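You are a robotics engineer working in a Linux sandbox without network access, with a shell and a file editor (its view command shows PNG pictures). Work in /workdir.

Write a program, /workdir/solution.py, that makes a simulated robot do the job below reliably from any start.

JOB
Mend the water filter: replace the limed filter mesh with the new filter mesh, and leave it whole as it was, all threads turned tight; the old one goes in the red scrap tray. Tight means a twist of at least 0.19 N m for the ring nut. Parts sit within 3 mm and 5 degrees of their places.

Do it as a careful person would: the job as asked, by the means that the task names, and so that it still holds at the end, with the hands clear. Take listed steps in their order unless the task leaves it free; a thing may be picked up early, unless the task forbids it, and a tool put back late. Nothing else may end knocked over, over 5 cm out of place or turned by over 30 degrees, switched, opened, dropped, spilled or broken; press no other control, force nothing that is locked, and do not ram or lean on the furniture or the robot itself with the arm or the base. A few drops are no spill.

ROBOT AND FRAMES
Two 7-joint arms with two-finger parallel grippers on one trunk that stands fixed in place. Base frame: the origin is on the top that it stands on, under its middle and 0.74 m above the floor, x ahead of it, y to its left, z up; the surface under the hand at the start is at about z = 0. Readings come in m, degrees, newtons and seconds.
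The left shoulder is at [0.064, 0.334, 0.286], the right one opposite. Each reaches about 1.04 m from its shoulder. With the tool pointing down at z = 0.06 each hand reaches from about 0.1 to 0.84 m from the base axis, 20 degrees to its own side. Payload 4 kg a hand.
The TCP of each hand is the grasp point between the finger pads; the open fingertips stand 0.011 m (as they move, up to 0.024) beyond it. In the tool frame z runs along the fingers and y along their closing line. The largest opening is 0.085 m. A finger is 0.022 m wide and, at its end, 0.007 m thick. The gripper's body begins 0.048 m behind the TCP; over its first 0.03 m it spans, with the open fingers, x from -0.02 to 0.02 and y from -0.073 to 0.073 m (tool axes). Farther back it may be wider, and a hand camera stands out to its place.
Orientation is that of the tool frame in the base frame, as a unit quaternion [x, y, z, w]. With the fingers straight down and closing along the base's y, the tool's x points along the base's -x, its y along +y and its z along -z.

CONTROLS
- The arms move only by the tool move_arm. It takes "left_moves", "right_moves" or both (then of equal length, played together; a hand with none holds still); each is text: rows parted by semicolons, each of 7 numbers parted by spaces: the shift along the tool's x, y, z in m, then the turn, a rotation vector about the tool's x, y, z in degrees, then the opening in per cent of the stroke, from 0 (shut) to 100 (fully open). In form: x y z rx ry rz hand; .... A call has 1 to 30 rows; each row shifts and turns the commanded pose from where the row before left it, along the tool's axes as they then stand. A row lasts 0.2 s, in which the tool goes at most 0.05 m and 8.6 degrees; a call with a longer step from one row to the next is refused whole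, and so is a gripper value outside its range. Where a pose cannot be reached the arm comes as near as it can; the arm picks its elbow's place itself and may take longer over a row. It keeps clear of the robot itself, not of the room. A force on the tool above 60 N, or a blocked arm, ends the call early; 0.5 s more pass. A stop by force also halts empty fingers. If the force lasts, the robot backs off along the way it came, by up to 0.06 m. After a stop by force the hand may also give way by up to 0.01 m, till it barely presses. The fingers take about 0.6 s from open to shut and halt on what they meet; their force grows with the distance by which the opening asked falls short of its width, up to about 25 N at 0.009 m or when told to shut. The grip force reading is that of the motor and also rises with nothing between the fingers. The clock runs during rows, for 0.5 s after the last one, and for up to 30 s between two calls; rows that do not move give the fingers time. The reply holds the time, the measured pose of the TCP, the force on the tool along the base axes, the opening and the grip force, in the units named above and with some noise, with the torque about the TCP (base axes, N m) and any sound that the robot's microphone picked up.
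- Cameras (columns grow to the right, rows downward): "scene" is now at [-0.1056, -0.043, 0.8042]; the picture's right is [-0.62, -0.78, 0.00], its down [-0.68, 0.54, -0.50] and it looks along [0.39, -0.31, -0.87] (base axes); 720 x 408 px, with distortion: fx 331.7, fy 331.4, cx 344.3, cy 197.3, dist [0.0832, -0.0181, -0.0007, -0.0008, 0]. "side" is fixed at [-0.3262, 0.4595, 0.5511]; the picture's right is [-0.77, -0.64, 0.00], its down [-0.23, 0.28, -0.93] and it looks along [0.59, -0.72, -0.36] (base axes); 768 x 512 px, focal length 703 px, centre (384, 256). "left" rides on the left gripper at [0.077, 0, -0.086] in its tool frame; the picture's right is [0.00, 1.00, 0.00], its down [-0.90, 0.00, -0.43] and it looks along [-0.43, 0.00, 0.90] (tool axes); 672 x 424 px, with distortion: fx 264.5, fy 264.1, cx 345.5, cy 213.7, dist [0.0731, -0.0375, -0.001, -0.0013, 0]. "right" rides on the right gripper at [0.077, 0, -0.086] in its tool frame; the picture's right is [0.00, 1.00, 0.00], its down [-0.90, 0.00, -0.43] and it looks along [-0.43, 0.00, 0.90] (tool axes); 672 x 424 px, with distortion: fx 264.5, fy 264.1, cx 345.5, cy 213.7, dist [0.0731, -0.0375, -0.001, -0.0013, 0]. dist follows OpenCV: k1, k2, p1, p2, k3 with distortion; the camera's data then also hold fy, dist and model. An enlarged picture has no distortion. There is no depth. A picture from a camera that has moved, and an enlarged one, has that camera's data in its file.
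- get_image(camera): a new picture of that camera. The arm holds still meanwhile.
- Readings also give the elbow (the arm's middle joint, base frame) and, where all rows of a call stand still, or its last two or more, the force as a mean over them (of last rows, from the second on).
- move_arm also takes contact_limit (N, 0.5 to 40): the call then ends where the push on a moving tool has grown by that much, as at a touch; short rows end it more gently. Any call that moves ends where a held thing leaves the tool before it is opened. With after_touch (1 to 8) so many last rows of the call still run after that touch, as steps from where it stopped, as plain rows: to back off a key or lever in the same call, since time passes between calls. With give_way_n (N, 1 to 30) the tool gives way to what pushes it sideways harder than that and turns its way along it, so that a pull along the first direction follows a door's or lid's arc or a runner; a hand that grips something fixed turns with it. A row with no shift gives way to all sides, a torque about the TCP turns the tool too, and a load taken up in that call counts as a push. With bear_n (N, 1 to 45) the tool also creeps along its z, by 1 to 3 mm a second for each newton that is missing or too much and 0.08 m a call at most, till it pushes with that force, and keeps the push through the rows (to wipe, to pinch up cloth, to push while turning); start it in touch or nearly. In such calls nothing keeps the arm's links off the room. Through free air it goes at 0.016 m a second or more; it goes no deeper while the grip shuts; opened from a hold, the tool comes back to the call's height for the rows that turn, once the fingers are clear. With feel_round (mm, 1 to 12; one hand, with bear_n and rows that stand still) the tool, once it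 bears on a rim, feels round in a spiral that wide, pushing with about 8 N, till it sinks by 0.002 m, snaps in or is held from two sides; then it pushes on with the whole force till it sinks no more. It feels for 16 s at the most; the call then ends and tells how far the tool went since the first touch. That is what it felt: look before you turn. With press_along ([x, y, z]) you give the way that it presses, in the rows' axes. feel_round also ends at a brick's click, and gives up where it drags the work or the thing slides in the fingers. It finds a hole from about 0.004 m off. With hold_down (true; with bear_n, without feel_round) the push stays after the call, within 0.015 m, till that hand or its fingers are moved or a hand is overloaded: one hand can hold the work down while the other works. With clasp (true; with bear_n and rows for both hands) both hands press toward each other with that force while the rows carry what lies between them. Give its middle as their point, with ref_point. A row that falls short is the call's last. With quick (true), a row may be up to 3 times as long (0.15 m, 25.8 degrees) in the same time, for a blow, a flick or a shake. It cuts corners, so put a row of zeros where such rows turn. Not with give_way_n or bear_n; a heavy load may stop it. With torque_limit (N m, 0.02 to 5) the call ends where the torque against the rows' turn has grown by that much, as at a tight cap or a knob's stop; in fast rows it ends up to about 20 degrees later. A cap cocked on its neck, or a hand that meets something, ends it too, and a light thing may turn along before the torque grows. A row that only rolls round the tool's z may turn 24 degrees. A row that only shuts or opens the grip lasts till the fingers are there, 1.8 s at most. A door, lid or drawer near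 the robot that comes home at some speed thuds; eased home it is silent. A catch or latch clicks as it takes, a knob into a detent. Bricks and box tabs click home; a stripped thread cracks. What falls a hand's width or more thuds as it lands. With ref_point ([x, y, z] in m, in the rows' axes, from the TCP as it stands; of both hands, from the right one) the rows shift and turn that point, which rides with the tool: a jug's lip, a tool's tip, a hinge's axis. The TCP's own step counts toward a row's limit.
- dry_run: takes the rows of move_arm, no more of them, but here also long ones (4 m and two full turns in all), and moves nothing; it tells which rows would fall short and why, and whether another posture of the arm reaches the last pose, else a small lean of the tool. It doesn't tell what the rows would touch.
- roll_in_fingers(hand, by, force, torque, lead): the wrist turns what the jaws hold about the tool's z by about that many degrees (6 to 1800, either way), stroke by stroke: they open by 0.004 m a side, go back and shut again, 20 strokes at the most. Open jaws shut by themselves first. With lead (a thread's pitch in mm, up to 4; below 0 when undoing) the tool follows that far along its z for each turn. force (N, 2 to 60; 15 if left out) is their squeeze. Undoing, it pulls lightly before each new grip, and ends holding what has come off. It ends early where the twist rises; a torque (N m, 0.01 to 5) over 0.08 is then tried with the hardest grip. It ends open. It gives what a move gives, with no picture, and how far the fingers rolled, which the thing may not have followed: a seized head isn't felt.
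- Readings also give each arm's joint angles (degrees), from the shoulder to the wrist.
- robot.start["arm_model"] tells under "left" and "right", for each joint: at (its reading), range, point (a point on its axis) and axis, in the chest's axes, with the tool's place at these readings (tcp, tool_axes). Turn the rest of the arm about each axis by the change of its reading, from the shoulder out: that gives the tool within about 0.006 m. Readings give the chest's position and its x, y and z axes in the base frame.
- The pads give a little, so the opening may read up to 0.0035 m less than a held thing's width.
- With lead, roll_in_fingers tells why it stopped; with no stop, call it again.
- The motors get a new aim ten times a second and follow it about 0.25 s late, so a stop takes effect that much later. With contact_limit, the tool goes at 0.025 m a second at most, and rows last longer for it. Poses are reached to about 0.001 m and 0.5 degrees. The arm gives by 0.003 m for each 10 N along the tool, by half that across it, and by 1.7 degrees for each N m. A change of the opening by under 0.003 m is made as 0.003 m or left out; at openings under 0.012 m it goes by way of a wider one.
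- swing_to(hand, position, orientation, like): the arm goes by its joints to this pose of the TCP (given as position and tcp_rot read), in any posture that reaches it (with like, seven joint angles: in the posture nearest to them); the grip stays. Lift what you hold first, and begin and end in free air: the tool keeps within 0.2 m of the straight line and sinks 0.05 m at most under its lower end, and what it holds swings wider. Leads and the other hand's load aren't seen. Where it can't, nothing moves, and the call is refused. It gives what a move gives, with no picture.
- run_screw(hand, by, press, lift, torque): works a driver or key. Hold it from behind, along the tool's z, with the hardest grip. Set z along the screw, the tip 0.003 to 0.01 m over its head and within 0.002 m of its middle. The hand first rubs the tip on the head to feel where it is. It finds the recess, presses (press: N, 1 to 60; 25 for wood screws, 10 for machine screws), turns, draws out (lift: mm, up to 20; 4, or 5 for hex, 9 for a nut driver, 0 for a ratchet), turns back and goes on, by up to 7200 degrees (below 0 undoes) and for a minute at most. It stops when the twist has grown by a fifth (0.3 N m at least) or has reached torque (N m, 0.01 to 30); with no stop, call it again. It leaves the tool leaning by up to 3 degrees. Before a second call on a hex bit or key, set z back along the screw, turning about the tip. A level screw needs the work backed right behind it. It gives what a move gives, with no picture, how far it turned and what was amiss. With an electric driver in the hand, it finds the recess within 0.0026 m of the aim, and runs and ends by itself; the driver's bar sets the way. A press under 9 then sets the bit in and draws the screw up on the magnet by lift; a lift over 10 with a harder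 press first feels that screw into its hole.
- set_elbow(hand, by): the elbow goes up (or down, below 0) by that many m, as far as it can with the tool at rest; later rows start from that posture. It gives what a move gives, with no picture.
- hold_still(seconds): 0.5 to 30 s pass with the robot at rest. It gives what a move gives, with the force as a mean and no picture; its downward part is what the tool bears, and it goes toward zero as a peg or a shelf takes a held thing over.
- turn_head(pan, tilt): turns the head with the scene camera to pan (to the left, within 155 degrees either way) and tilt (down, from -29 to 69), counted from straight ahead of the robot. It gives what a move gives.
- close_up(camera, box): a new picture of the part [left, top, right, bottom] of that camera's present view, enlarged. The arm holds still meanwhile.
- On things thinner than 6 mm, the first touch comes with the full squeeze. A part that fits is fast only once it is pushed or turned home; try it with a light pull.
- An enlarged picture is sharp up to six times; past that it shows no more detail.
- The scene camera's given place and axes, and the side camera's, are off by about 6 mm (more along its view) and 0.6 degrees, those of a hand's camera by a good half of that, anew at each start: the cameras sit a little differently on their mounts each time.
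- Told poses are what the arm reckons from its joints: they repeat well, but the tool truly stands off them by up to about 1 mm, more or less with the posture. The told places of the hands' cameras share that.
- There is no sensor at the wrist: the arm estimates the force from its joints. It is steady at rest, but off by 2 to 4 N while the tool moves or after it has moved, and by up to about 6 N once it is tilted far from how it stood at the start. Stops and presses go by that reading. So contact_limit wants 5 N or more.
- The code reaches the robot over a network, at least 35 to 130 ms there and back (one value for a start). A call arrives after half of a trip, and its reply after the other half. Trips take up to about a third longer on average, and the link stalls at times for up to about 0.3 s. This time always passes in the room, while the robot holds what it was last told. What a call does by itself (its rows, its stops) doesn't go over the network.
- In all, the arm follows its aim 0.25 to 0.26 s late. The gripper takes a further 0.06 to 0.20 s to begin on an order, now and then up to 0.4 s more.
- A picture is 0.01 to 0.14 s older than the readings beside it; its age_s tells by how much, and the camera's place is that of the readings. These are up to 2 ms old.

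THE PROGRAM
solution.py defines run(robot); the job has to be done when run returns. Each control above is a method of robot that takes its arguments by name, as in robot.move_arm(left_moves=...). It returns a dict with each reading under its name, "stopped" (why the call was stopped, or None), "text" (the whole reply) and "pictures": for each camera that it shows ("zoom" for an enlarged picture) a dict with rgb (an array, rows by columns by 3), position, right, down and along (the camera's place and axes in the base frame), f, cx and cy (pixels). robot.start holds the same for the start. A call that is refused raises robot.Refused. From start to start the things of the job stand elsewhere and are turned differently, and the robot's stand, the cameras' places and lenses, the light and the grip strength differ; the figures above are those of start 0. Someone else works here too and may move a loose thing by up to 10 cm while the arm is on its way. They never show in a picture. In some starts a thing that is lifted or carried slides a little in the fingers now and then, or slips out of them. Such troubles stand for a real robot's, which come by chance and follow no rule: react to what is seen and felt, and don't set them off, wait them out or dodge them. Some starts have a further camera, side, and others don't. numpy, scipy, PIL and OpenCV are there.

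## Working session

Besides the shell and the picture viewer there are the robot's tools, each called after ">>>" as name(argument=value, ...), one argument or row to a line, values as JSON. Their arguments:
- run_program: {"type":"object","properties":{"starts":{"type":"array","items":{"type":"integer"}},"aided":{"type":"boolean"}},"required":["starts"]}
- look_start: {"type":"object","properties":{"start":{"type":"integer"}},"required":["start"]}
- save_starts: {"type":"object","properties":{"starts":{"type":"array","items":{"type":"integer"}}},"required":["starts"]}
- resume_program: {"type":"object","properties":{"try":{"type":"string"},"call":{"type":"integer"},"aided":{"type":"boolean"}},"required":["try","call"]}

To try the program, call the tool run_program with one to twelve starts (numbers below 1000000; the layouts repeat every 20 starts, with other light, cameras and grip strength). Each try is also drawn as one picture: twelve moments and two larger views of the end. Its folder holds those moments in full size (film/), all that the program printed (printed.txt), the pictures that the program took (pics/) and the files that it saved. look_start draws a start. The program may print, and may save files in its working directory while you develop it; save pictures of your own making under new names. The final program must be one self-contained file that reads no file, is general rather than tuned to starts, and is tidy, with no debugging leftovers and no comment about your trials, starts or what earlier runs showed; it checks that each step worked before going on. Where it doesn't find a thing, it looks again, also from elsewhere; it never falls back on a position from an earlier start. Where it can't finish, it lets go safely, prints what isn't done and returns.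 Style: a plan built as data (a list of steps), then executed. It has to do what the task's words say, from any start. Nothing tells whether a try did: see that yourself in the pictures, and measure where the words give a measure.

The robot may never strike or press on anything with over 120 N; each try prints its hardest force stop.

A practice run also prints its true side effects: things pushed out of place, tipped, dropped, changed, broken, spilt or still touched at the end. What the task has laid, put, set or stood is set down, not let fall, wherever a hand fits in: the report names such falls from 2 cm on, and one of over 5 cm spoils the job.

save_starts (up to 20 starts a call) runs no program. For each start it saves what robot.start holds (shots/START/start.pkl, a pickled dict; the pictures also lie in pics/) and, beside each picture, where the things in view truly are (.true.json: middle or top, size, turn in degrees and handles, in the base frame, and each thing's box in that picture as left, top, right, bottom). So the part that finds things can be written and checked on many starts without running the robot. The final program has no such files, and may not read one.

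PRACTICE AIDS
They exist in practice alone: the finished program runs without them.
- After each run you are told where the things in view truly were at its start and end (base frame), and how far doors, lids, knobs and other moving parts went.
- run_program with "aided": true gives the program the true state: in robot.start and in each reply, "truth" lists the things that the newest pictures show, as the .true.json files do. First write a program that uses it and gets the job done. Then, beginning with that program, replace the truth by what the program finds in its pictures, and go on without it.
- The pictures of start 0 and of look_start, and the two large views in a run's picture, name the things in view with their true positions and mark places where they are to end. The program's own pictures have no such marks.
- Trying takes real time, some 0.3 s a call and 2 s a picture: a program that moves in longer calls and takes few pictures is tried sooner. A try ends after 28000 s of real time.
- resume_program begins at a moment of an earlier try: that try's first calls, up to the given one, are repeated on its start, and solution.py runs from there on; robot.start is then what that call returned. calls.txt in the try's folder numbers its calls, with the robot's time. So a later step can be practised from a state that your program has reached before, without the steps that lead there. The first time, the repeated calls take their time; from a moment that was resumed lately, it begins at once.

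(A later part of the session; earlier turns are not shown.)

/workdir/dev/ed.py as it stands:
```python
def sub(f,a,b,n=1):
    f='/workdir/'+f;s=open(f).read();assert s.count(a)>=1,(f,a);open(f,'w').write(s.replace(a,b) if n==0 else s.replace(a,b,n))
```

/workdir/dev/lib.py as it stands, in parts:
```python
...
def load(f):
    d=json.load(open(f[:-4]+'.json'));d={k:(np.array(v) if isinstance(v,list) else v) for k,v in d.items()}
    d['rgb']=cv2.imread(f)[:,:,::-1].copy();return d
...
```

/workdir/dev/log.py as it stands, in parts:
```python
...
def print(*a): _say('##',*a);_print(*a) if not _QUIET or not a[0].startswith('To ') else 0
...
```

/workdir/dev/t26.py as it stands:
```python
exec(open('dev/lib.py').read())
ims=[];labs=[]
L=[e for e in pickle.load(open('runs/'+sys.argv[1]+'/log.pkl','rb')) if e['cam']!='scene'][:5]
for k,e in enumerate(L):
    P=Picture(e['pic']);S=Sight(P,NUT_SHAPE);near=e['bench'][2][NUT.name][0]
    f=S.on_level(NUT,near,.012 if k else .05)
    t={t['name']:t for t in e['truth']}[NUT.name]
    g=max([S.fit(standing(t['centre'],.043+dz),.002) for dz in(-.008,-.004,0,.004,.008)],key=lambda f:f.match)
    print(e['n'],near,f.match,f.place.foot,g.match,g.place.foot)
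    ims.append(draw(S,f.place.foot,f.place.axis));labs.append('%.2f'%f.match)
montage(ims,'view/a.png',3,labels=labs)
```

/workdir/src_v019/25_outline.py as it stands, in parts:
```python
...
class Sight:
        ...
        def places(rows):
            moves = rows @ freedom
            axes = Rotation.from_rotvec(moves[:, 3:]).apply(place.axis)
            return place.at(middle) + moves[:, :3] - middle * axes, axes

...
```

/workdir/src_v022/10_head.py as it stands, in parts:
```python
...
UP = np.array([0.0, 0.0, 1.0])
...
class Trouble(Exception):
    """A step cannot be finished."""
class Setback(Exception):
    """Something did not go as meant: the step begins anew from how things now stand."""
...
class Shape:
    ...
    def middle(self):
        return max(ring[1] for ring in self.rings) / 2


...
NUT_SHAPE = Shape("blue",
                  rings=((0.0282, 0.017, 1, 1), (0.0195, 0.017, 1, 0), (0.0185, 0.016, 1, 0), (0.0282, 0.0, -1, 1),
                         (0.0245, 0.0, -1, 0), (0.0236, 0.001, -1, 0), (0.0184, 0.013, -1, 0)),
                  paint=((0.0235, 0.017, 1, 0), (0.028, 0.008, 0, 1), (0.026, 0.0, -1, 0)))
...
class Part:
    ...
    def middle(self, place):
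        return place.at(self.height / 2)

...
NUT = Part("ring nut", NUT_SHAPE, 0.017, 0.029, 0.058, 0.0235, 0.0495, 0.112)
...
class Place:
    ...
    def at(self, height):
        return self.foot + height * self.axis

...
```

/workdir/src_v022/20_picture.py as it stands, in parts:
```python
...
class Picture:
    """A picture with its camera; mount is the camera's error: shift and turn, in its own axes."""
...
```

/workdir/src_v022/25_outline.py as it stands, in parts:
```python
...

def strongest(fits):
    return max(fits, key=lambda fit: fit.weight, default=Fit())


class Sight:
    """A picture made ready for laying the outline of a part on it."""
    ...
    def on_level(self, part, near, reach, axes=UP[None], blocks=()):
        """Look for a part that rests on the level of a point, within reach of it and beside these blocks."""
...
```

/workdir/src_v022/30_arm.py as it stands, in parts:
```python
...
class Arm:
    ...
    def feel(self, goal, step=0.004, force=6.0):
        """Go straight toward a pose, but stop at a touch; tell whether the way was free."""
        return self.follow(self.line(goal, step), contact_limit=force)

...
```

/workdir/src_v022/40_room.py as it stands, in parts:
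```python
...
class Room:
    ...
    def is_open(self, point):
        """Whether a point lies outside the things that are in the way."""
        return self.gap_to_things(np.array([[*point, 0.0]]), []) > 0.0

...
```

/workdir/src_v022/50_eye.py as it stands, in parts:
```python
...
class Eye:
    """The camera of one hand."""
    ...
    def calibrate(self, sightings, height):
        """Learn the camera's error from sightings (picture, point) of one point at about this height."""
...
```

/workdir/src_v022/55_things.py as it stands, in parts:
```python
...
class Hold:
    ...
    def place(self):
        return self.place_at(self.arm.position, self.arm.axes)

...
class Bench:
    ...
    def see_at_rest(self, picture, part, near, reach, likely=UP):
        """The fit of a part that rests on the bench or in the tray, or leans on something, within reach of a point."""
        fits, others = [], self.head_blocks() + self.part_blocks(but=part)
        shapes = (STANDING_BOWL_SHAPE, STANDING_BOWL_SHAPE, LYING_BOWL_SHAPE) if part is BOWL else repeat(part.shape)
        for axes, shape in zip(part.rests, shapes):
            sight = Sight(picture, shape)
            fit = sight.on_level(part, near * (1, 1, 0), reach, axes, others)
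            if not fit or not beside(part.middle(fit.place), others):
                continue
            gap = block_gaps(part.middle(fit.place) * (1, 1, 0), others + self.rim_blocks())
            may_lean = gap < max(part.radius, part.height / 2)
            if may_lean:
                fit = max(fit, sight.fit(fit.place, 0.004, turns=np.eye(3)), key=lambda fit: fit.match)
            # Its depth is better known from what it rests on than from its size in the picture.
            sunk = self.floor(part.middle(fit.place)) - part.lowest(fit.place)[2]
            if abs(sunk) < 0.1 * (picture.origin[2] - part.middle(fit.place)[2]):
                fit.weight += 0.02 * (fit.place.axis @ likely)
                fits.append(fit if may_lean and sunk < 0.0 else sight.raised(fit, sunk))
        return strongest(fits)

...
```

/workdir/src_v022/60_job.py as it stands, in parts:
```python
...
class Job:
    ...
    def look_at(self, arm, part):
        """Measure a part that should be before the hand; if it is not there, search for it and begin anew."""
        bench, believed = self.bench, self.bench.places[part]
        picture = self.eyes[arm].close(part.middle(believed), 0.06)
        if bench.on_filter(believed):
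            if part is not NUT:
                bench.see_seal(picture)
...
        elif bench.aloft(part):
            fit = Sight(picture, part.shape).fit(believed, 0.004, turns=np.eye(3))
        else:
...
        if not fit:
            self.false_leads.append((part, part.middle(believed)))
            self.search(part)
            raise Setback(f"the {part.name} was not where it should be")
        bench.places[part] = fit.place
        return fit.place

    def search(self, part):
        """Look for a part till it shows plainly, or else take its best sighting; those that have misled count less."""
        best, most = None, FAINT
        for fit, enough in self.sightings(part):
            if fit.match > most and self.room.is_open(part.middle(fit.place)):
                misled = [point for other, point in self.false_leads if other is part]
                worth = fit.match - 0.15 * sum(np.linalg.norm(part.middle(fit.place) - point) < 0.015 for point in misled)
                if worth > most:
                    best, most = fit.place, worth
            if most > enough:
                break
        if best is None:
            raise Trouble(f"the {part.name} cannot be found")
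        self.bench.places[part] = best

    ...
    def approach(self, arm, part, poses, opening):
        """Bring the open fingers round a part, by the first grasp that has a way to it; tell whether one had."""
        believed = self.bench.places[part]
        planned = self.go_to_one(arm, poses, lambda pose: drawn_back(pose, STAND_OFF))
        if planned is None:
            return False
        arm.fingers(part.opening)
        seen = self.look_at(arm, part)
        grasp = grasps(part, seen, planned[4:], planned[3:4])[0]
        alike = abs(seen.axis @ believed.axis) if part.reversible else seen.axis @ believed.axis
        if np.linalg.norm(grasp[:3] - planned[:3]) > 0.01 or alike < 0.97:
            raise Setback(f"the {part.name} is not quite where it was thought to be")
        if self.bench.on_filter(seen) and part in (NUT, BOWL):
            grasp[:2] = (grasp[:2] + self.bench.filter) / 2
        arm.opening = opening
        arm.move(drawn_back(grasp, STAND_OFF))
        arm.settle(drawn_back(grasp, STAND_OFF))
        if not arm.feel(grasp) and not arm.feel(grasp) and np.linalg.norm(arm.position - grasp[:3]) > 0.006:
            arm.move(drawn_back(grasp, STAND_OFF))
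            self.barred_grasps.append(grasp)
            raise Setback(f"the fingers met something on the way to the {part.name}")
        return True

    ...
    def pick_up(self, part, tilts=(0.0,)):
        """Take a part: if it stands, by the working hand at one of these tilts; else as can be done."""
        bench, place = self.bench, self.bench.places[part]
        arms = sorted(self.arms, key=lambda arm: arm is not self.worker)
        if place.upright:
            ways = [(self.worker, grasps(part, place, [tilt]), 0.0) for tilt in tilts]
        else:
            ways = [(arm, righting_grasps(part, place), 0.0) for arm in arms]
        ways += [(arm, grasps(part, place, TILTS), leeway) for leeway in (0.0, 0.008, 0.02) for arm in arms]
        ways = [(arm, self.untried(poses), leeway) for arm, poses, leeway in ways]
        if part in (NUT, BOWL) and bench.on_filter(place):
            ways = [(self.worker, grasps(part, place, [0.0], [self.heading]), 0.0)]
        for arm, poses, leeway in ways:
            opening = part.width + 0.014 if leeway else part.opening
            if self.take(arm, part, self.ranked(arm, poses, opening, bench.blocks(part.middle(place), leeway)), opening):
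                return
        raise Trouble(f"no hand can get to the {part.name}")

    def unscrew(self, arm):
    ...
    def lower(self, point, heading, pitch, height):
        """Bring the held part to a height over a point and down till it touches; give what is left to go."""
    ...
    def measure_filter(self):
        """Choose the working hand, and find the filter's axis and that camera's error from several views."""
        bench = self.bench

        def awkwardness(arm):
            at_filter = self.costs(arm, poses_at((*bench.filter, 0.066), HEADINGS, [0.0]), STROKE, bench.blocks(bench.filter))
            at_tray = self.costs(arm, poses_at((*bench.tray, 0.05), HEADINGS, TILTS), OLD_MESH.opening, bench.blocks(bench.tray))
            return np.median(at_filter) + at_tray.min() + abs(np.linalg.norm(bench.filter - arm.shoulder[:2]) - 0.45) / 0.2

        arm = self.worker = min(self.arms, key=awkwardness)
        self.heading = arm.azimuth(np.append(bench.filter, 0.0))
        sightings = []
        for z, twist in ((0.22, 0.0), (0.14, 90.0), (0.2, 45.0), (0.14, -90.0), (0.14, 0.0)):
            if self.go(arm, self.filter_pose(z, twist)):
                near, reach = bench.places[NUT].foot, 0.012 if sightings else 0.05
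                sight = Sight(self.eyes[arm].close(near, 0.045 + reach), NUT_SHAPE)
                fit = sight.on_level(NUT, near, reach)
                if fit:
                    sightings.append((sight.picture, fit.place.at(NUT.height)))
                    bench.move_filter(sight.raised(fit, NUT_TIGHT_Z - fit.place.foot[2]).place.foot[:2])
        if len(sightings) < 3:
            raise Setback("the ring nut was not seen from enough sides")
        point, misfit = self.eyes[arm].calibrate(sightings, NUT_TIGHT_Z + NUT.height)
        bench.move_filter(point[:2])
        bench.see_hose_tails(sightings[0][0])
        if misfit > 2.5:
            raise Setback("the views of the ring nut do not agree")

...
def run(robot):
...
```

View /workdir/view/a.png

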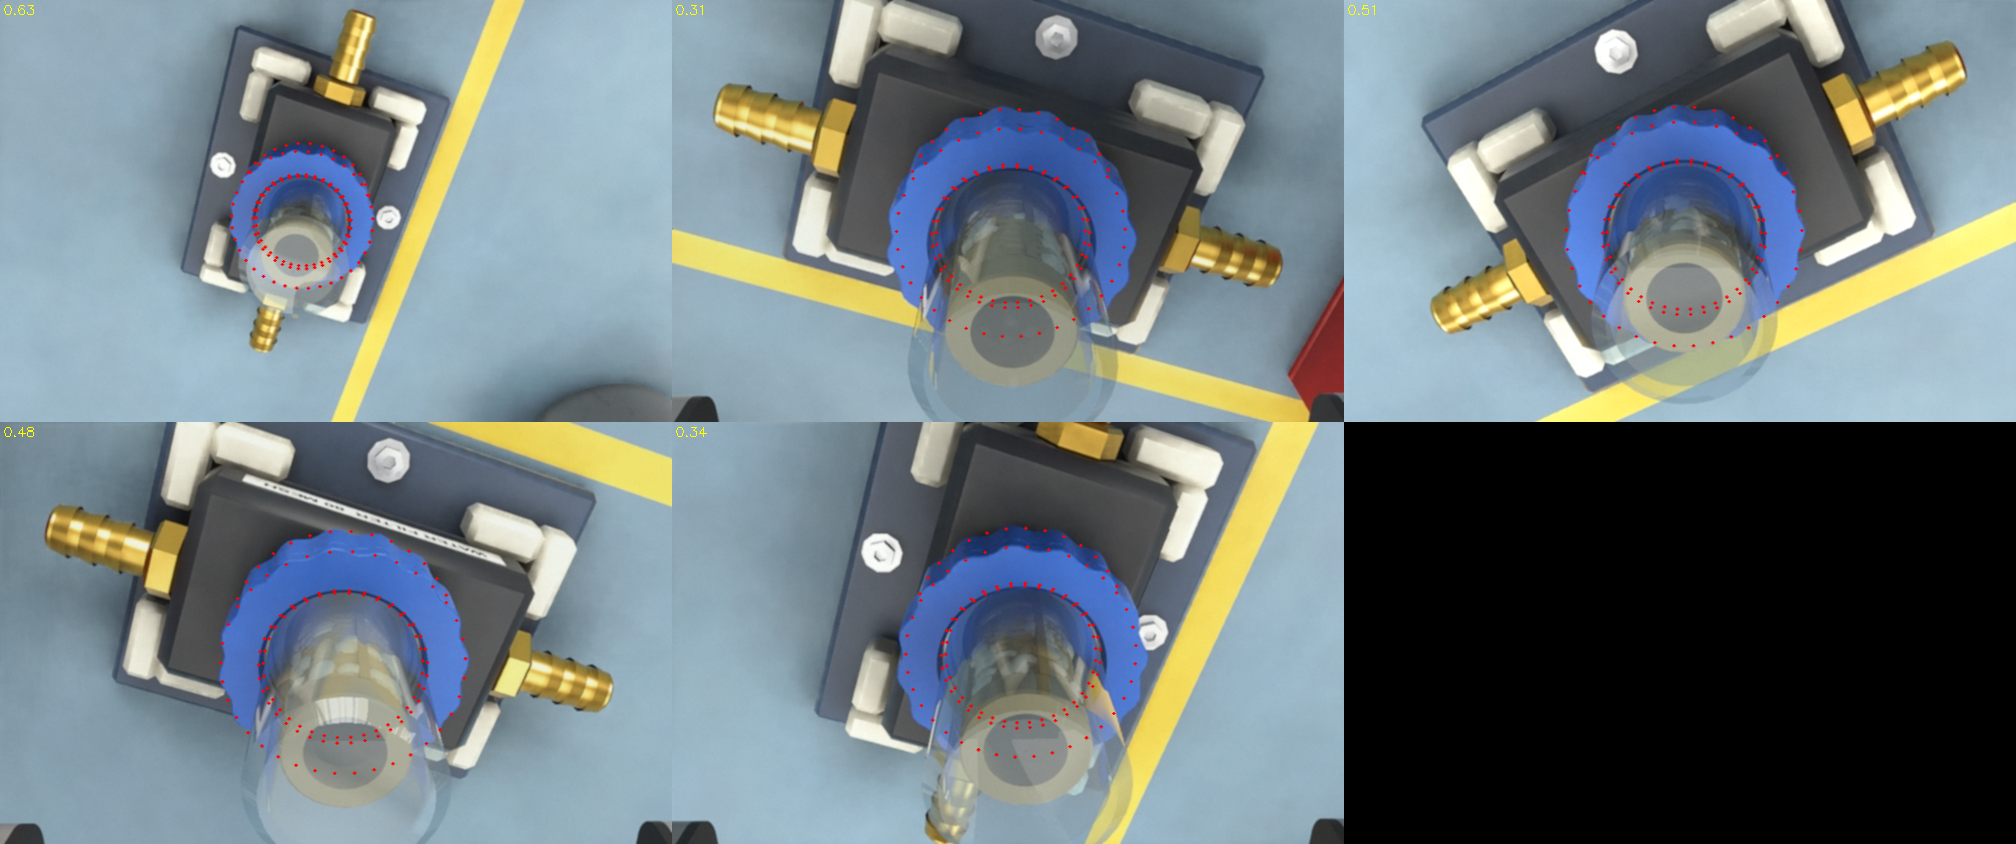

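```bash
cd /workdir && cat > /tmp/e.py <<'EOF'
exec(open('/workdir/dev/ed.py').read())
sub('src/60_job.py','''                fit = sight.on_level(NUT, near, reach)
''','''                # The camera's error along its view makes the nut seem higher or lower.
                fit = max((sight.on_level(NUT, near + rise * UP, reach) for rise in np.linspace(-0.015, 0.015, 5)), key=match_of)
''')
sub('src/60_job.py','misfit > 2.5','misfit > 1.2')
sub('src/55_things.py','key=lambda fit: fit.match','key=match_of')
sub('src/25_outline.py','''def strongest(fits):''','''def match_of(fit):
    return fit.match


def strongest(fits):''')
sub('src/60_job.py','''        if not arm.feel(grasp) and not arm.feel(grasp) and np.linalg.norm(arm.position - grasp[:3]) > 0.006:
''','''        # A touch just short of the grasp is only put up with where a second look has shown the part still there.
        again = any(np.linalg.norm(barred[:3] - grasp[:3]) < 0.01 for barred in self.barred_grasps)
        if not (arm.feel(grasp) or arm.feel(grasp) or again and np.linalg.norm(arm.position - grasp[:3]) < 0.006):
''')
sub('src/60_job.py','''                return
        raise Trouble(f"no hand can get to the {part.name}")''','''                return
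        if self.doubts(part, place):
            raise Trouble(f"no hand can get to the {part.name}")
        self.doubt(part)
        raise Setback(f"no hand could get to where the {part.name} was thought to be")''')
sub('src/60_job.py','''            self.false_leads.append((part, part.middle(believed)))
            self.search(part)
''','''            self.doubt(part)
''')
sub('src/60_job.py','''    def search(self, part):
        """Look for a part till it shows plainly, or else take its best sighting; those that have misled count less."""''','''    def doubt(self, part):
        """Note that the place known for a part has led to nothing, and search for it."""
        self.false_leads.append((part, part.middle(self.bench.places[part])))
        self.search(part)

    def doubts(self, part, place):
        """How often this place has led to nothing."""
        return sum(other is part and np.linalg.norm(part.middle(place) - point) < 0.015 for other, point in self.false_leads)

    def search(self, part):
        """Look for a part till it shows plainly, or else take its best sighting; doubted places count less."""''')
sub('src/60_job.py','''            if fit.match > most and self.room.is_open(part.middle(fit.place)):
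                misled = [point for other, point in self.false_leads if other is part]
                worth = fit.match - 0.15 * sum(np.linalg.norm(part.middle(fit.place) - point) < 0.015 for point in misled)
''','''            if fit and self.room.is_open(part.middle(fit.place)):
                worth = fit.match - 0.1 * self.doubts(part, fit.place)
''')
sub('dev/t26.py','f=S.on_level(NUT,near,.012 if k else .05)','f=max((S.on_level(NUT,near+r*UP,.012 if k else .05) for r in np.linspace(-.015,.015,5)),key=match_of)')
EOF
python3 /tmp/e.py; time python3 dev/t26.py 022_start41; cat > dev/t27.py <<'EOF'
exec(open('dev/lib.py').read())
from multiprocessing import Pool
cv2.setNumThreads(1)
def one(run):
    L=[e for e in pickle.load(open(run+'/log.pkl','rb')) if e['cam']!='scene'][:5];sg=[];ms=[]
    for k,e in enumerate(L):
        P=Picture(e['pic']);S=Sight(P,NUT_SHAPE);near=e['bench'][2][NUT.name][0]
        f=max((S.on_level(NUT,near+r*UP,.012 if k else .05) for r in np.linspace(-.015,.015,5)),key=match_of)
        sg.append((P,f.place.at(NUT.height)));ms.append(round(float(f.match),2))
    E=Eye.__new__(Eye);E.mount=np.zeros(6);p,m=E.calibrate(sg,.06)
    return run[5:],(E.mount[:3]*1e3).round(1),(p*1e3).round(1),round(m,2),ms
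with Pool(2) as P:
    for r in P.map(one,sorted(glob.glob('runs/02[12]_*'))): print(*r)
EOF
OMP_NUM_THREADS=1 python3 dev/t27.py
```

```text
10 [ 0.2007 -0.104   0.043 ] 0.6292429513593942 [ 0.2154 -0.1041  0.0549] 0.6292865352727058 [ 0.2154 -0.1041  0.0549]
13 [ 0.215  -0.1005  0.043 ] 0.3914156944913114 [ 0.2192 -0.0997  0.057 ] 0.3914581414602211 [ 0.2192 -0.0997  0.057 ]
16 [ 0.2154 -0.1007  0.043 ] 0.5142563402613183 [ 0.2185 -0.1029  0.056 ] 0.5141340915557409 [ 0.2185 -0.1029  0.056 ]
20 [ 0.2146 -0.101   0.043 ] 0.4765392247942056 [ 0.2112 -0.1008  0.0556] 0.47650333485718077 [ 0.2112 -0.1008  0.0557]
23 [ 0.2166 -0.099   0.043 ] 0.4532105006163825 [ 0.2158 -0.1047  0.0564] 0.4529071194623967 [ 0.2157 -0.1047  0.0564]
021_start1 [-2.9  0.2 -5.2] [ 214.9 -100.5   60. ] 0.41 [0.65, 0.45, 0.52, 0.5, 0.48]
021_start12 [ 1.4 -0.1  1.7] [165.6 -99.8  60. ] 0.34 [0.61, 0.42, 0.52, 0.46, 0.47]
021_start21 [-0.3 -0.9 -1.3] [215.7 -99.8  60. ] 0.56 [0.64, 0.44, 0.53, 0.51, 0.46]
021_start3 [-0.4 -2.4  1.7] [ 214.9 -149.2   60. ] 0.38 [0.57, 0.45, 0.52, 0.5, 0.46]
021_start4 [ 1.4 -0.5  0.3] [ 165.3 -199.8   60. ] 0.37 [0.64, 0.41, 0.53, 0.49, 0.51]
021_start7 [-0.8 -0.9 -1. ] [ 214.7 -150.2   60. ] 0.34 [0.61, 0.42, 0.52, 0.49, 0.46]
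022_start40 [2.2 2.1 2.2] [ 214.7 -200.    60. ] 0.3 [0.62, 0.44, 0.53, 0.44, 0.46]
022_start41 [-0.5 -2.1 13.2] [ 215.1 -100.4   60.1] 0.78 [0.63, 0.39, 0.51, 0.48, 0.45]
022_start42 [ 3.   0.5 -4.1] [ 215.3 -200.    60. ] 0.47 [0.64, 0.46, 0.56, 0.49, 0.49]
022_start43 [-1.9  1.9  5.4] [ 215.2 -149.9   60. ] 0.48 [0.66, 0.47, 0.54, 0.49, 0.48]
022_start44 [ 0.2 -2.7 -3.5] [ 164.9 -201.1   60. ] 0.38 [0.56, 0.4, 0.54, 0.4, 0.47]
022_start45 [-0.4 -2.4 -0.5] [ 214.8 -100.4   60. ] 0.41 [0.62, 0.44, 0.49, 0.46, 0.42]
022_start46 [1.2 1.5 4.6] [ 215.2 -250.2   60. ] 0.43 [0.61, 0.43, 0.5, 0.42, 0.42]
022_start47 [0.6 1.2 2.4] [ 213.8 -149.1   60. ] 0.37 [0.69, 0.42, 0.53, 0.47, 0.48]
022_start48 [-1.1  0.6 -3.8] [164.4 -99.7  60. ] 0.41 [0.68, 0.49, 0.54, 0.51, 0.51]
022_start49 [ 0.1 -2.5  4.3] [ 215.4 -200.3   60.1] 0.43 [0.55, 0.43, 0.54, 0.5, 0.47]
022_start50 [ 1.  -1.9  9.9] [350.1  84.9  60.1] 0.66 [0.58, 0.43, 0.49, 0.4, 0.43]
022_start51 [-3.4 -1.6  2.4] [ 215.5 -200.5   60. ] 0.48 [0.61, 0.46, 0.5, 0.43, 0.43]
real	0m34.095s
user	0m33.406s
sys	0m0.796s
```

```bash
cd /workdir && wc -l src/*.py dev/log.py && cat src/60_job.py
```

```text
  203 src/10_head.py
  144 src/20_picture.py
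  165 src/25_outline.py
  256 src/30_arm.py
  134 src/40_room.py
   42 src/50_eye.py
  201 src/55_things.py
  571 src/60_job.py
  102 dev/log.py
 1818 total


# ---------------------------------------------------------------------------- the job

STAND_OFF = 0.07        # from this far back a hand looks at what it is about to take
ROOMY, TIGHT = 0.02, 0.002  # gaps round the arm
PARK = np.array([0.36, 0.0, 0.36, 0.0, 0.0])
TILTS = (0.0, 15.0, -15.0, 25.0, -25.0, 35.0, -35.0, 45.0, 55.0)
# How things show from afar: colour, height of it, least and most area, and the distance to the bare bench round them.
PATCHES = {"filter": ("blue", 0.04, (6e-4, 5e-3), 0.1),
           "new mesh": ("green", 0.035, (8e-5, 1.8e-3), 0.045),
           "scrap tray": ("red", 0.02, (3e-3, 4e-2), 0.125)}


class Job:
    """The steps of the work, and the looking and handling that they are made of."""

    def __init__(self, robot):
        self.link = Link(robot)
        self.arms = [Arm(self.link, side) for side in ("right", "left")]
        self.eyes = {arm: Eye(arm) for arm in self.arms}
        self.bench = self.room = self.first_view = self.first_parts = None
        self.worker = self.heading = self.hold = None
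        self.parked, self.barred_grasps, self.false_leads = set(), [], []

    # choosing poses and going there

    def costs(self, arm, poses, opening, blocks, room=TIGHT):
        """How awkward each pose is, with the way out along the fingers; endless where it leaves too little room."""
        gaps = np.min([self.room.gap(arm, drawn_back(poses, back), opening, blocks) for back in (0.0, STAND_OFF)], axis=0)
        twist = np.abs(wrap(poses[:, 3] - arm.azimuth(poses)))
        costs = np.abs(poses[:, 4]) / 25.0 + twist / 100.0 - np.minimum(gaps, 0.03) / 0.008
        return np.where((gaps > room) & (twist < 145.0), costs, np.inf)

    def ranked(self, arm, poses, opening, blocks, room=TIGHT):
        costs = self.costs(arm, poses, opening, blocks, room) if len(poses) else []
        return [poses[k] for k in np.argsort(costs) if np.isfinite(costs[k])]

    def filter_pose(self, z, twist=0.0):
        return np.array([*self.bench.filter, z, self.heading + twist, 0.0])

    def go(self, arm, goal):
        """Bring a hand to a pose by a clear way; tell whether there was one."""
        if abs(arm.twist()) > 150.0:
            arm.unwind()
        arm.lift_elbow()
        load = self.hold.balls if self.hold and self.hold.arm is arm else np.zeros((0, 4))
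        for poses in islice(self.room.routes(arm, goal, arm.width, self.bench.blocks(), load), 7):
            if arm.in_reach(poses):
                self.parked.discard(arm)
                arm.follow(poses)
                self.check_hold()
                if np.linalg.norm(arm.position - goal[:3]) > 0.01:
                    raise Setback(f"the {arm.side} hand was stopped on its way")
                arm.lift_elbow()
                return True
        return False

    def go_to_one(self, arm, poses, offset=lambda pose: pose):
        """Go to the first of these poses, offset, to which there is a way; give that pose, or None."""
        if poses:
            self.withdraw(but=arm)
        return next((pose for pose in poses[:6] if self.go(arm, offset(pose))), None)

    def go_to_filter(self, pose):
        if self.go_to_one(self.worker, [pose]) is None:
            raise Trouble("the hand finds no way to the filter")

    def free_spots(self):
        """Points of bare bench near the filter on which the working hand can take a part from above."""
        spots, blocks = self.room.spots[::3], self.bench.blocks()
        apart = block_gaps(spots, blocks)
        distance = np.linalg.norm(spots[:, :2] - self.bench.filter, axis=-1)
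        near = [k for k in np.argsort(distance) if apart[k] > 0.05][:400]
        poses = poses_at(spots[near] + 0.025 * UP, HEADINGS[::4], [0.0])
        gaps = self.room.gap(self.worker, poses, STROKE, blocks).reshape(len(near), -1)
        costs = (distance[near] / 0.1 - np.clip(gaps, 0.0, 0.07).mean(axis=1) / 0.015
                 - np.minimum(apart[near], 0.08) / 0.02 - np.minimum(spots[near, 0], 0.2) / 0.08)
        return spots[near][[k for k in np.argsort(costs) if gaps[k].max() > 0.008][::4]]

    # looking

    def head_picture(self, pan):
        self.link.call("turn_head", pan=pan, tilt=60)
        return Picture(self.link.call("get_image", camera="scene")["pictures"]["scene"])

    def bench_views(self):
        """The bench as the head sees it, ahead and to both sides, and then as the hands do."""
        robot = np.vstack([MAST_BALLS] + [arm.body() for arm in self.arms])
        for pan in (0, -45, 45):
            yield BenchView(self.head_picture(pan), robot)
        for eye in self.eyes.values():
            yield BenchView(eye.wide(), robot)

    def locate(self, *names):
        """The first view of the bench, and the points of each of these things, from as many views as it takes."""
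        found, first = {}, None
        for view in self.bench_views():
            first = first or view
            for name in set(names) - found.keys():
                for points in view.patches(*PATCHES[name])[:1]:
                    found[name] = points
            if len(found) == len(names):
                return first, *(found[name] for name in names)
        raise Trouble(f"the {' and the '.join(set(names) - found.keys())} cannot be seen")

    def look_at(self, arm, part):
        """Measure a part that should be before the hand; if it is not there, search for it and begin anew."""
        bench, believed = self.bench, self.bench.places[part]
        picture = self.eyes[arm].close(part.middle(believed), 0.06)
        if bench.on_filter(believed):
            if part is not NUT:
                bench.see_seal(picture)
            fit = bench.see_on_filter(picture, part, believed.foot[2])
        elif bench.aloft(part):
            fit = Sight(picture, part.shape).fit(believed, 0.004, turns=np.eye(3))
        else:
            fit = bench.see_at_rest(picture, part, part.middle(believed), 0.035, believed.axis)
        if not fit:
            self.doubt(part)
            raise Setback(f"the {part.name} was not where it should be")
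        bench.places[part] = fit.place
        return fit.place

    def doubt(self, part):
        """Note that the place known for a part has led to nothing, and search for it."""
        self.false_leads.append((part, part.middle(self.bench.places[part])))
        self.search(part)

    def doubts(self, part, place):
        """How often this place has led to nothing."""
        return sum(other is part and np.linalg.norm(part.middle(place) - point) < 0.015 for other, point in self.false_leads)

    def search(self, part):
        """Look for a part till it shows plainly, or else take its best sighting; doubted places count less."""
        best, most = None, FAINT
        for fit, enough in self.sightings(part):
            if fit and self.room.is_open(part.middle(fit.place)):
                worth = fit.match - 0.1 * self.doubts(part, fit.place)
                if worth > most:
                    best, most = fit.place, worth
            if most > enough:
                break
        if best is None:
            raise Trouble(f"the {part.name} cannot be found")
        self.bench.places[part] = best

    def sightings(self, part):
        """Fits of a part, and the match that settles it: where the bench has changed, on the filter, where it last was."""
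        bench, last = self.bench, part.middle(self.bench.places[part]) * (1, 1, 0)
        self.withdraw()
        changes = next(self.bench_views()).changes(self.first_view, block_balls(self.first_parts + bench.part_blocks(but=part)))
        for point in islice(filter(self.room.is_open, changes), 4):
            for picture in islice(self.pictures(point, 0.08), 1):
                yield bench.see_at_rest(picture, part, point, 0.05), SURE
        self.go_to_filter(self.filter_pose(0.2))
        of_filter = self.eyes[self.worker].close(np.append(bench.filter, 0.06), 0.1)
        yield bench.see_on_filter(of_filter, part, part.seat), PLAIN
        # The filter's own edges can pass for the clear bowl's, so it is looked for among them last.
        if part is not BOWL:
            yield bench.see_caught(of_filter, part), PLAIN
        for picture in self.pictures(last, 0.13):
            yield bench.see_at_rest(picture, part, last, 0.15), SURE
        if part is BOWL:
            yield bench.see_caught(of_filter, part), PLAIN

    def pictures(self, point, radius):
        """Pictures of what lies round a point, from one side after another, by a hand that can get there."""
        for arm in sorted(self.arms, key=lambda arm: arm is not self.worker):
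            poses = drawn_back(poses_at(point, HEADINGS, TILTS), radius + 0.07)
            poses = self.ranked(arm, poses, arm.width, self.bench.blocks())
            pose = self.go_to_one(arm, poses)
            if pose is not None:
                while pose is not None:
                    yield self.eyes[arm].close(point, radius)
                    poses = [other for other in poses if abs(wrap(other[3] - pose[3])) > 100.0]
                    pose = self.go_to_one(arm, poses)
                return

    def see_in_hand(self):
        """A picture of the held part, and the place at which it shows there, or None."""
        hold = self.hold
        believed, (x, y, z) = Place(hold.place.foot + hold.arm.axes @ hold.bias, hold.place.axis), hold.arm.axes.T
        middle = hold.part.middle(believed)
        picture = self.eyes[hold.arm].close(middle, 0.06)
        sight = Sight(picture, hold.part.shape)
        near = sight.fit(believed, 0.0015, turns=(y,))
        slides = np.mgrid[-0.012:0.0121:0.002, -0.01:0.0201:0.002, -0.8:0.81:0.1].reshape(3, -1, 1)
        axes = Rotation.from_rotvec(slides[2] * y).apply(believed.axis)
        far = sight.best(middle + slides[0] * x + slides[1] * z, axes, 0.002, turns=(y,))
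        fit = far if far.weight > near.weight + 0.03 else near
        return picture, fit.place if fit else None

    def look_in_hand(self):
        """Measure how the held part sits in the fingers, where it may have slid or turned; give the picture."""
        hold, axis = self.hold, self.hold.inside.axis
        picture, seen = self.see_in_hand()
        if seen:
            hold.note(Place(seen.foot - hold.arm.axes @ hold.bias, seen.axis))
        if hold.inside.axis @ axis < 0.99:
            raise Setback(f"the {hold.part.name} has turned in the fingers")
        return picture

    # handling

    def check_hold(self):
        """If the part has left the fingers, search for it and begin anew."""
        hold = self.hold
        if hold and not hold.firm:
            self.hold, self.bench.places[hold.part] = None, standing(hold.lowest)
            hold.arm.fingers(hold.part.opening)
            hold.arm.move(shifted(hold.arm.pose, 0.04 * UP))
            self.search(hold.part)
            raise Setback(f"the {hold.part.name} slipped out of the fingers")

    def approach(self, arm, part, poses, opening):
        """Bring the open fingers round a part, by the first grasp that has a way to it; tell whether one had."""
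        believed = self.bench.places[part]
        planned = self.go_to_one(arm, poses, lambda pose: drawn_back(pose, STAND_OFF))
        if planned is None:
            return False
        arm.fingers(part.opening)
        seen = self.look_at(arm, part)
        grasp = grasps(part, seen, planned[4:], planned[3:4])[0]
        alike = abs(seen.axis @ believed.axis) if part.reversible else seen.axis @ believed.axis
        if np.linalg.norm(grasp[:3] - planned[:3]) > 0.01 or alike < 0.97:
            raise Setback(f"the {part.name} is not quite where it was thought to be")
        if self.bench.on_filter(seen) and part in (NUT, BOWL):
            grasp[:2] = (grasp[:2] + self.bench.filter) / 2
        arm.opening = opening
        arm.move(drawn_back(grasp, STAND_OFF))
        arm.settle(drawn_back(grasp, STAND_OFF))
        # A touch just short of the grasp is only put up with where a second look has shown the part still there.
        again = any(np.linalg.norm(barred[:3] - grasp[:3]) < 0.01 for barred in self.barred_grasps)
        if not (arm.feel(grasp) or arm.feel(grasp) or again and np.linalg.norm(arm.position - grasp[:3]) < 0.006):
            arm.move(drawn_back(grasp, STAND_OFF))
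            self.barred_grasps.append(grasp)
            raise Setback(f"the fingers met something on the way to the {part.name}")
        return True

    def take(self, arm, part, poses, opening):
        """Grasp a part and lift it clear; tell whether the hand could get to it."""
        if not self.approach(arm, part, poses, opening):
            return False
        place = self.bench.places[part]
        clear = part.over + 0.02 if self.bench.aloft(part) else 0.05
        if part is NUT and self.bench.on_filter(place):
            place = self.unscrew(arm)
        else:
            arm.fingers(0.0)
        hold = Hold(arm, part, place)
        if not hold.firm:
            self.barred_grasps.append(arm.pose)
            self.let_go(arm)
            raise Setback(f"the fingers did not get the {part.name}")
        self.hold = hold
        del self.bench.places[part]
        # The part has not moved yet, so its first sight tells how far off the camera sees it.
        _, seen = self.see_in_hand()
        if seen and np.linalg.norm(seen.at(part.grip) - hold.place.at(part.grip)) < 0.008:
            hold.bias = (seen.at(part.grip) - hold.place.at(part.grip)) @ arm.axes
        arm.move(shifted(arm.pose, max(clear - hold.lowest[2], 0.02) * UP), step=0.008)
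        self.check_hold()
        return True

    def untried(self, poses):
        """These grasps, without those that are like one that has failed."""
        for barred in self.barred_grasps:
            turned = np.hypot(wrap(poses[:, 3] - barred[3]), poses[:, 4] - barred[4])
            poses = poses[(np.linalg.norm(poses[:, :3] - barred[:3], axis=-1) > 0.015) | (turned > 25.0)]
        return poses

    def pick_up(self, part, tilts=(0.0,)):
        """Take a part: if it stands, by the working hand at one of these tilts; else as can be done."""
        bench, place = self.bench, self.bench.places[part]
        arms = sorted(self.arms, key=lambda arm: arm is not self.worker)
        if place.upright:
            ways = [(self.worker, grasps(part, place, [tilt]), 0.0) for tilt in tilts]
        else:
            ways = [(arm, righting_grasps(part, place), 0.0) for arm in arms]
        ways += [(arm, grasps(part, place, TILTS), leeway) for leeway in (0.0, 0.008, 0.02) for arm in arms]
        ways = [(arm, self.untried(poses), leeway) for arm, poses, leeway in ways]
        if part in (NUT, BOWL) and bench.on_filter(place):
            ways = [(self.worker, grasps(part, place, [0.0], [self.heading]), 0.0)]
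        for arm, poses, leeway in ways:
            opening = part.width + 0.014 if leeway else part.opening
            if self.take(arm, part, self.ranked(arm, poses, opening, bench.blocks(part.middle(place), leeway)), opening):
                return
        if self.doubts(part, place):
            raise Trouble(f"no hand can get to the {part.name}")
        self.doubt(part)
        raise Setback(f"no hand could get to where the {part.name} was thought to be")

    def unscrew(self, arm):
        """Undo the ring nut till it is off its thread and still held; give its place then."""
        foot = self.bench.places[NUT].foot
        for _ in range(4):
            start = arm.position[2]
            reply = arm.work("roll_in_fingers", hand=arm.side, by=-600, force=25, lead=-NUT_PITCH_MM)
            if "still held" in reply["text"]:
                arm.opening = 0.0
                return standing(self.bench.filter, arm.position[2] - NUT.grip)
            foot[2] = min(foot[2] + arm.position[2] - start, NUT.seat)
            arm.fingers(NUT.opening)
            arm.unwind()
            arm.settle(self.filter_pose(foot[2] + NUT.grip))
        self.let_go(arm)
        raise Setback("the ring nut has not come off")

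    def let_go(self, arm):
        """Open the fingers and draw them back."""
        if self.hold:
            self.bench.places[self.hold.part], self.hold = self.hold.place, None
        arm.fingers(min(arm.width + 0.035, STROKE))
        arm.move(drawn_back(arm.pose, STAND_OFF))

    def lower(self, point, heading, pitch, height):
        """Bring the held part to a height over a point and down till it touches; give what is left to go."""
        hold = self.hold
        hold.arm.settle(hold.poses(point + height * UP, [heading], pitch)[0])
        self.check_hold()
        for _ in range(2):
            hold.arm.feel(hold.poses(point - 0.008 * UP, [heading], pitch)[0])
            self.check_hold()
            if hold.lowest[2] - point[2] < 0.002:
                break
        return hold.lowest[2] - point[2]

    def resting_poses(self, points, pitch):
        """Poses that rest the held part on these points; if not upright, so that it can be righted from there."""
        hold, part = self.hold, self.hold.part

        def serves(pose):
            place = hold.place_at(pose[:3], axes_of(pose))
            return place.upright or self.ranked(self.worker, righting_grasps(part, place), part.opening, self.bench.blocks())

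        for room, point in product((ROOMY, TIGHT), points):
            poses = self.ranked(hold.arm, hold.poses(point, HEADINGS, pitch), part.opening, self.bench.blocks(point), room)
            yield from islice(filter(serves, poses), 2)

    def hover(self, points, height, pitches):
        """Bring the held part to a height over the first point that has a way; give point, heading and pitch."""
        hold = self.hold
        for pitch in pitches:
            poses = list(islice(self.resting_poses(points, pitch), 6))
            pose = self.go_to_one(hold.arm, poses, lambda pose: shifted(pose, height * UP))
            if pose is not None:
                return hold.part.lowest(hold.place_at(pose[:3], axes_of(pose))), pose[3], pitch
        raise Trouble(f"the {hold.arm.side} hand finds no way to set the {hold.part.name} down")

    def set_down(self, point, heading, pitch, height):
        """Rest the held part on the point under it, and see how it has come to rest."""
        arm, part = self.hold.arm, self.hold.part
        self.look_in_hand()
        if self.lower(point, heading, pitch, height) > 0.012:
            arm.move(shifted(arm.pose, height * UP))
            self.room.give_up_spot(point)
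            raise Setback(f"something is under the {part.name}")
        self.let_go(arm)
        self.look_at(arm, part)

    def set_aside(self):
        self.set_down(*self.hover(self.free_spots(), 0.03, self.hold.pitches), 0.03)

    def fetch(self, part, point, headings, tilts):
        """Get a part into the working hand so that it can be stood on a point, by way of a free spot if need be."""
        worker = self.worker

        def cost(poses):
            return self.costs(worker, poses, part.opening, self.bench.blocks(point)).min()

        costs = {tilt: cost(poses_at(point + part.grip * UP, headings, [tilt])) for tilt in tilts}
        for _ in range(6):
            hold = self.hold
            if hold and hold.arm is worker and abs(hold.lean) < max(tilts) + 7.0 and cost(hold.poses(point, headings)) < np.inf:
                return
            if hold:
                self.set_aside()
            self.pick_up(part, [tilt for tilt in sorted(costs, key=costs.get) if costs[tilt] < np.inf])
        raise Trouble(f"no hand can bring the {part.name} to its place")

    def put_on(self, part):
        """Bring a part over the filter head, lower it till it is home, and let it go."""
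        arm, bench, height = self.worker, self.bench, part.over + 0.012 - part.seat
        self.fetch(part, np.append(bench.filter, part.seat), [self.heading], TILTS[:3])
        hold = self.hold
        self.go_to_filter(hold.poses(np.append(bench.filter, part.seat + height + 0.008), [self.heading])[0])
        picture = self.look_in_hand()
        if part is NEW_MESH:
            bench.see_seal(picture)
        if self.lower(np.append(bench.filter, part.seat), self.heading, 0.0, height) > 0.002:
            arm.work("move_arm", **arm.moves([[0.0] * 6] * 15), bear_n=5, feel_round=4, press_along=list(-arm.axes[2]))
            self.check_hold()
        if hold.place.foot[2] - part.seat > 0.002:
            with suppress(Setback):
                self.look_in_hand()
        if hold.place.foot[2] - part.seat > 0.003 or hold.place.axis[2] < 0.99:
            arm.move(shifted(arm.pose, (part.seat + height - hold.lowest[2]) * UP), step=0.008)
            self.check_hold()
            self.set_aside()
            raise Setback(f"the {part.name} did not go home")
        self.let_go(arm)

    # the steps

    def park(self):
        """Raise both hands and turn them to their own sides."""
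        for arm in self.arms:
            start = arm.polar(arm.pose, arm.twist())
            raised = np.array([start[0] - 0.02, start[1], PARK[2], start[3], 0.0])
            drawn_in = np.array([PARK[0] + 0.02, start[1], PARK[2], 0.6 * start[3], 0.0])
            if not arm.follow(arm.sweep([start, raised, drawn_in, PARK])):
                raise Setback(f"the {arm.side} arm did not reach its resting place")
            arm.lift_elbow()
            arm.untangle()
            self.parked.add(arm)

    def survey(self):
        """Find the filter, the tray and the new mesh, and map what else stands on the bench."""
        self.first_view, nut, tray, new_mesh = self.locate("filter", "scrap tray", "new mesh")
        self.bench = Bench(nut.mean(axis=0)[:2], tray, new_mesh.mean(axis=0))
        self.first_parts = self.bench.part_blocks()
        self.room = Room(self.arms, self.first_view, self.bench.blocks())

    def measure_filter(self):
        """Choose the working hand, and find the filter's axis and that camera's error from several views."""
        bench = self.bench

        def awkwardness(arm):
            at_filter = self.costs(arm, poses_at((*bench.filter, 0.066), HEADINGS, [0.0]), STROKE, bench.blocks(bench.filter))
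            at_tray = self.costs(arm, poses_at((*bench.tray, 0.05), HEADINGS, TILTS), OLD_MESH.opening, bench.blocks(bench.tray))
            return np.median(at_filter) + at_tray.min() + abs(np.linalg.norm(bench.filter - arm.shoulder[:2]) - 0.45) / 0.2

        arm = self.worker = min(self.arms, key=awkwardness)
        self.heading = arm.azimuth(np.append(bench.filter, 0.0))
        sightings = []
        for z, twist in ((0.22, 0.0), (0.14, 90.0), (0.2, 45.0), (0.14, -90.0), (0.14, 0.0)):
            if self.go(arm, self.filter_pose(z, twist)):
                near, reach = bench.places[NUT].foot, 0.012 if sightings else 0.05
                sight = Sight(self.eyes[arm].close(near, 0.045 + reach), NUT_SHAPE)
                # The camera's error along its view makes the nut seem higher or lower.
                fit = max((sight.on_level(NUT, near + rise * UP, reach) for rise in np.linspace(-0.015, 0.015, 5)), key=match_of)
                if fit:
                    sightings.append((sight.picture, fit.place.at(NUT.height)))
                    bench.move_filter(sight.raised(fit, NUT_TIGHT_Z - fit.place.foot[2]).place.foot[:2])
        if len(sightings) < 3:
            raise Setback("the ring nut was not seen from enough sides")
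        point, misfit = self.eyes[arm].calibrate(sightings, NUT_TIGHT_Z + NUT.height)
        bench.move_filter(point[:2])
        bench.see_hose_tails(sightings[0][0])
        if misfit > 1.2:
            raise Setback("the views of the ring nut do not agree")

    def put_aside(self, part):
        """Take a part off the filter and set it on the bench."""
        if not self.hold and (self.bench.aloft(part) or self.bench.in_tray(self.bench.places[part].foot)):
            self.pick_up(part)
        if self.hold:
            self.set_aside()

    def scrap(self, part):
        """Stand a part in the tray."""
        bench, eye = self.bench, self.eyes[self.worker]
        try:
            self.fetch(part, np.append(bench.tray, TRAY_FLOOR), HEADINGS, TILTS)
        except Trouble:
            if not self.hold and bench.in_tray(part.middle(bench.places[part])):
                return
            raise
        point, heading, _ = self.hover([np.append(bench.tray, TRAY_FLOOR)], 0.09, [0.0])
        if not bench.see_tray(eye.wide()):
            self.withdraw()
            bench.move_tray(self.locate("scrap tray")[1])
            raise Setback("the scrap tray was not where it should be")
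        if np.linalg.norm(bench.tray - point[:2]) > 0.02:
            raise Setback("the scrap tray is not quite where it was thought to be")
        self.set_down((point + np.append(bench.tray, TRAY_FLOOR)) / 2, heading, 0.0, TRAY_RIM + 0.015)
        bench.see_tray(eye.wide())
        if not bench.in_tray(part.middle(bench.places[part])):
            raise Setback(f"the {part.name} is not in the tray")

    def fit(self, part):
        """Put a part on the filter head, and see that it sits there."""
        if self.bench.seated(part):
            self.go_to_filter(self.filter_pose(part.seat + part.grip + STAND_OFF))
        else:
            self.put_on(part)
        self.look_at(self.worker, part)
        if not self.bench.seated(part):
            raise Setback(f"the {part.name} does not sit right")

    def tighten(self):
        """Screw the ring nut home."""
        arm, places = self.worker, self.bench.places
        if self.hold or not self.bench.on_filter(places[NUT]):
            self.fit(NUT)
        if not self.approach(arm, NUT, [self.filter_pose(places[NUT].foot[2] + NUT.grip)], NUT.opening):
            raise Trouble("the hand finds no way to the filter")
        start = arm.position[2]
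        for _ in range(3):
            reply = arm.work("roll_in_fingers", hand=arm.side, by=600, force=25, lead=NUT_PITCH_MM, torque=NUT_TORQUE)
            if reply["stopped"]:
                break
        places[NUT].foot[2] = max(places[NUT].foot[2] + arm.position[2] - start, NUT_TIGHT_Z)
        self.let_go(arm)
        arm.unwind()
        home = self.look_at(arm, NUT).foot[2] < NUT_TIGHT_Z + 0.0025
        tight = "torque asked for" in reply["text"]
        if tight and not home:
            self.pick_up(NUT)
            raise Setback("the ring nut jammed on its thread")
        if not tight:
            raise Setback("the ring nut is not tight yet")

    def withdraw(self, but=None):
        """Bring the arms to their resting places."""
        for arm in self.arms:
            if arm is not but and arm not in self.parked:
                if not self.go(arm, arm.unpolar(PARK)):
                    raise Trouble(f"the {arm.side} arm finds no way back")
                arm.untangle()
                self.parked.add(arm)

    def give_up(self):
        """Set down what is held, on a free spot or else where it is, and draw the hands clear."""
        with suppress(Setback, Trouble, self.link.robot.Refused):
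            if self.hold:
                self.set_aside()
        with suppress(Setback, Trouble, self.link.robot.Refused):
            if self.hold:
                self.hold.arm.feel(shifted(self.hold.arm.pose, -(self.hold.lowest[2] + 0.005) * UP))
                self.let_go(self.hold.arm)
            if self.room:
                self.withdraw()


PLAN = [
    ("move the hands out of the view", Job.park),
    ("look over the bench", Job.survey),
    ("measure the filter", Job.measure_filter),
    ("unscrew the ring nut and put it aside", Job.put_aside, NUT),
    ("lift off the bowl and put it aside", Job.put_aside, BOWL),
    ("put the limed mesh in the scrap tray", Job.scrap, OLD_MESH),
    ("fit the new mesh", Job.fit, NEW_MESH),
    ("fit the bowl", Job.fit, BOWL),
    ("put the ring nut on", Job.fit, NUT),
    ("tighten the ring nut", Job.tighten),
    ("draw the hands clear", Job.withdraw),
]
ATTEMPTS = 15


def carry_out(job, text, step, *parts):
    for _ in range(ATTEMPTS):
        try:
            return step(job, *parts)
        except Setback as setback:
            print(f"To {text}: {setback}; going on from there.")
    raise Trouble("it went wrong too often")


def run(robot):
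    job = Job(robot)
    for number, entry in enumerate(PLAN):
        try:
            carry_out(job, *entry)
        except Exception as trouble:
            job.give_up()
            print(f"Stopped: {trouble}. Not done: {'; '.join(rest[0] for rest in PLAN[number:])}.")
            return
    print("The filter is mended.")
```

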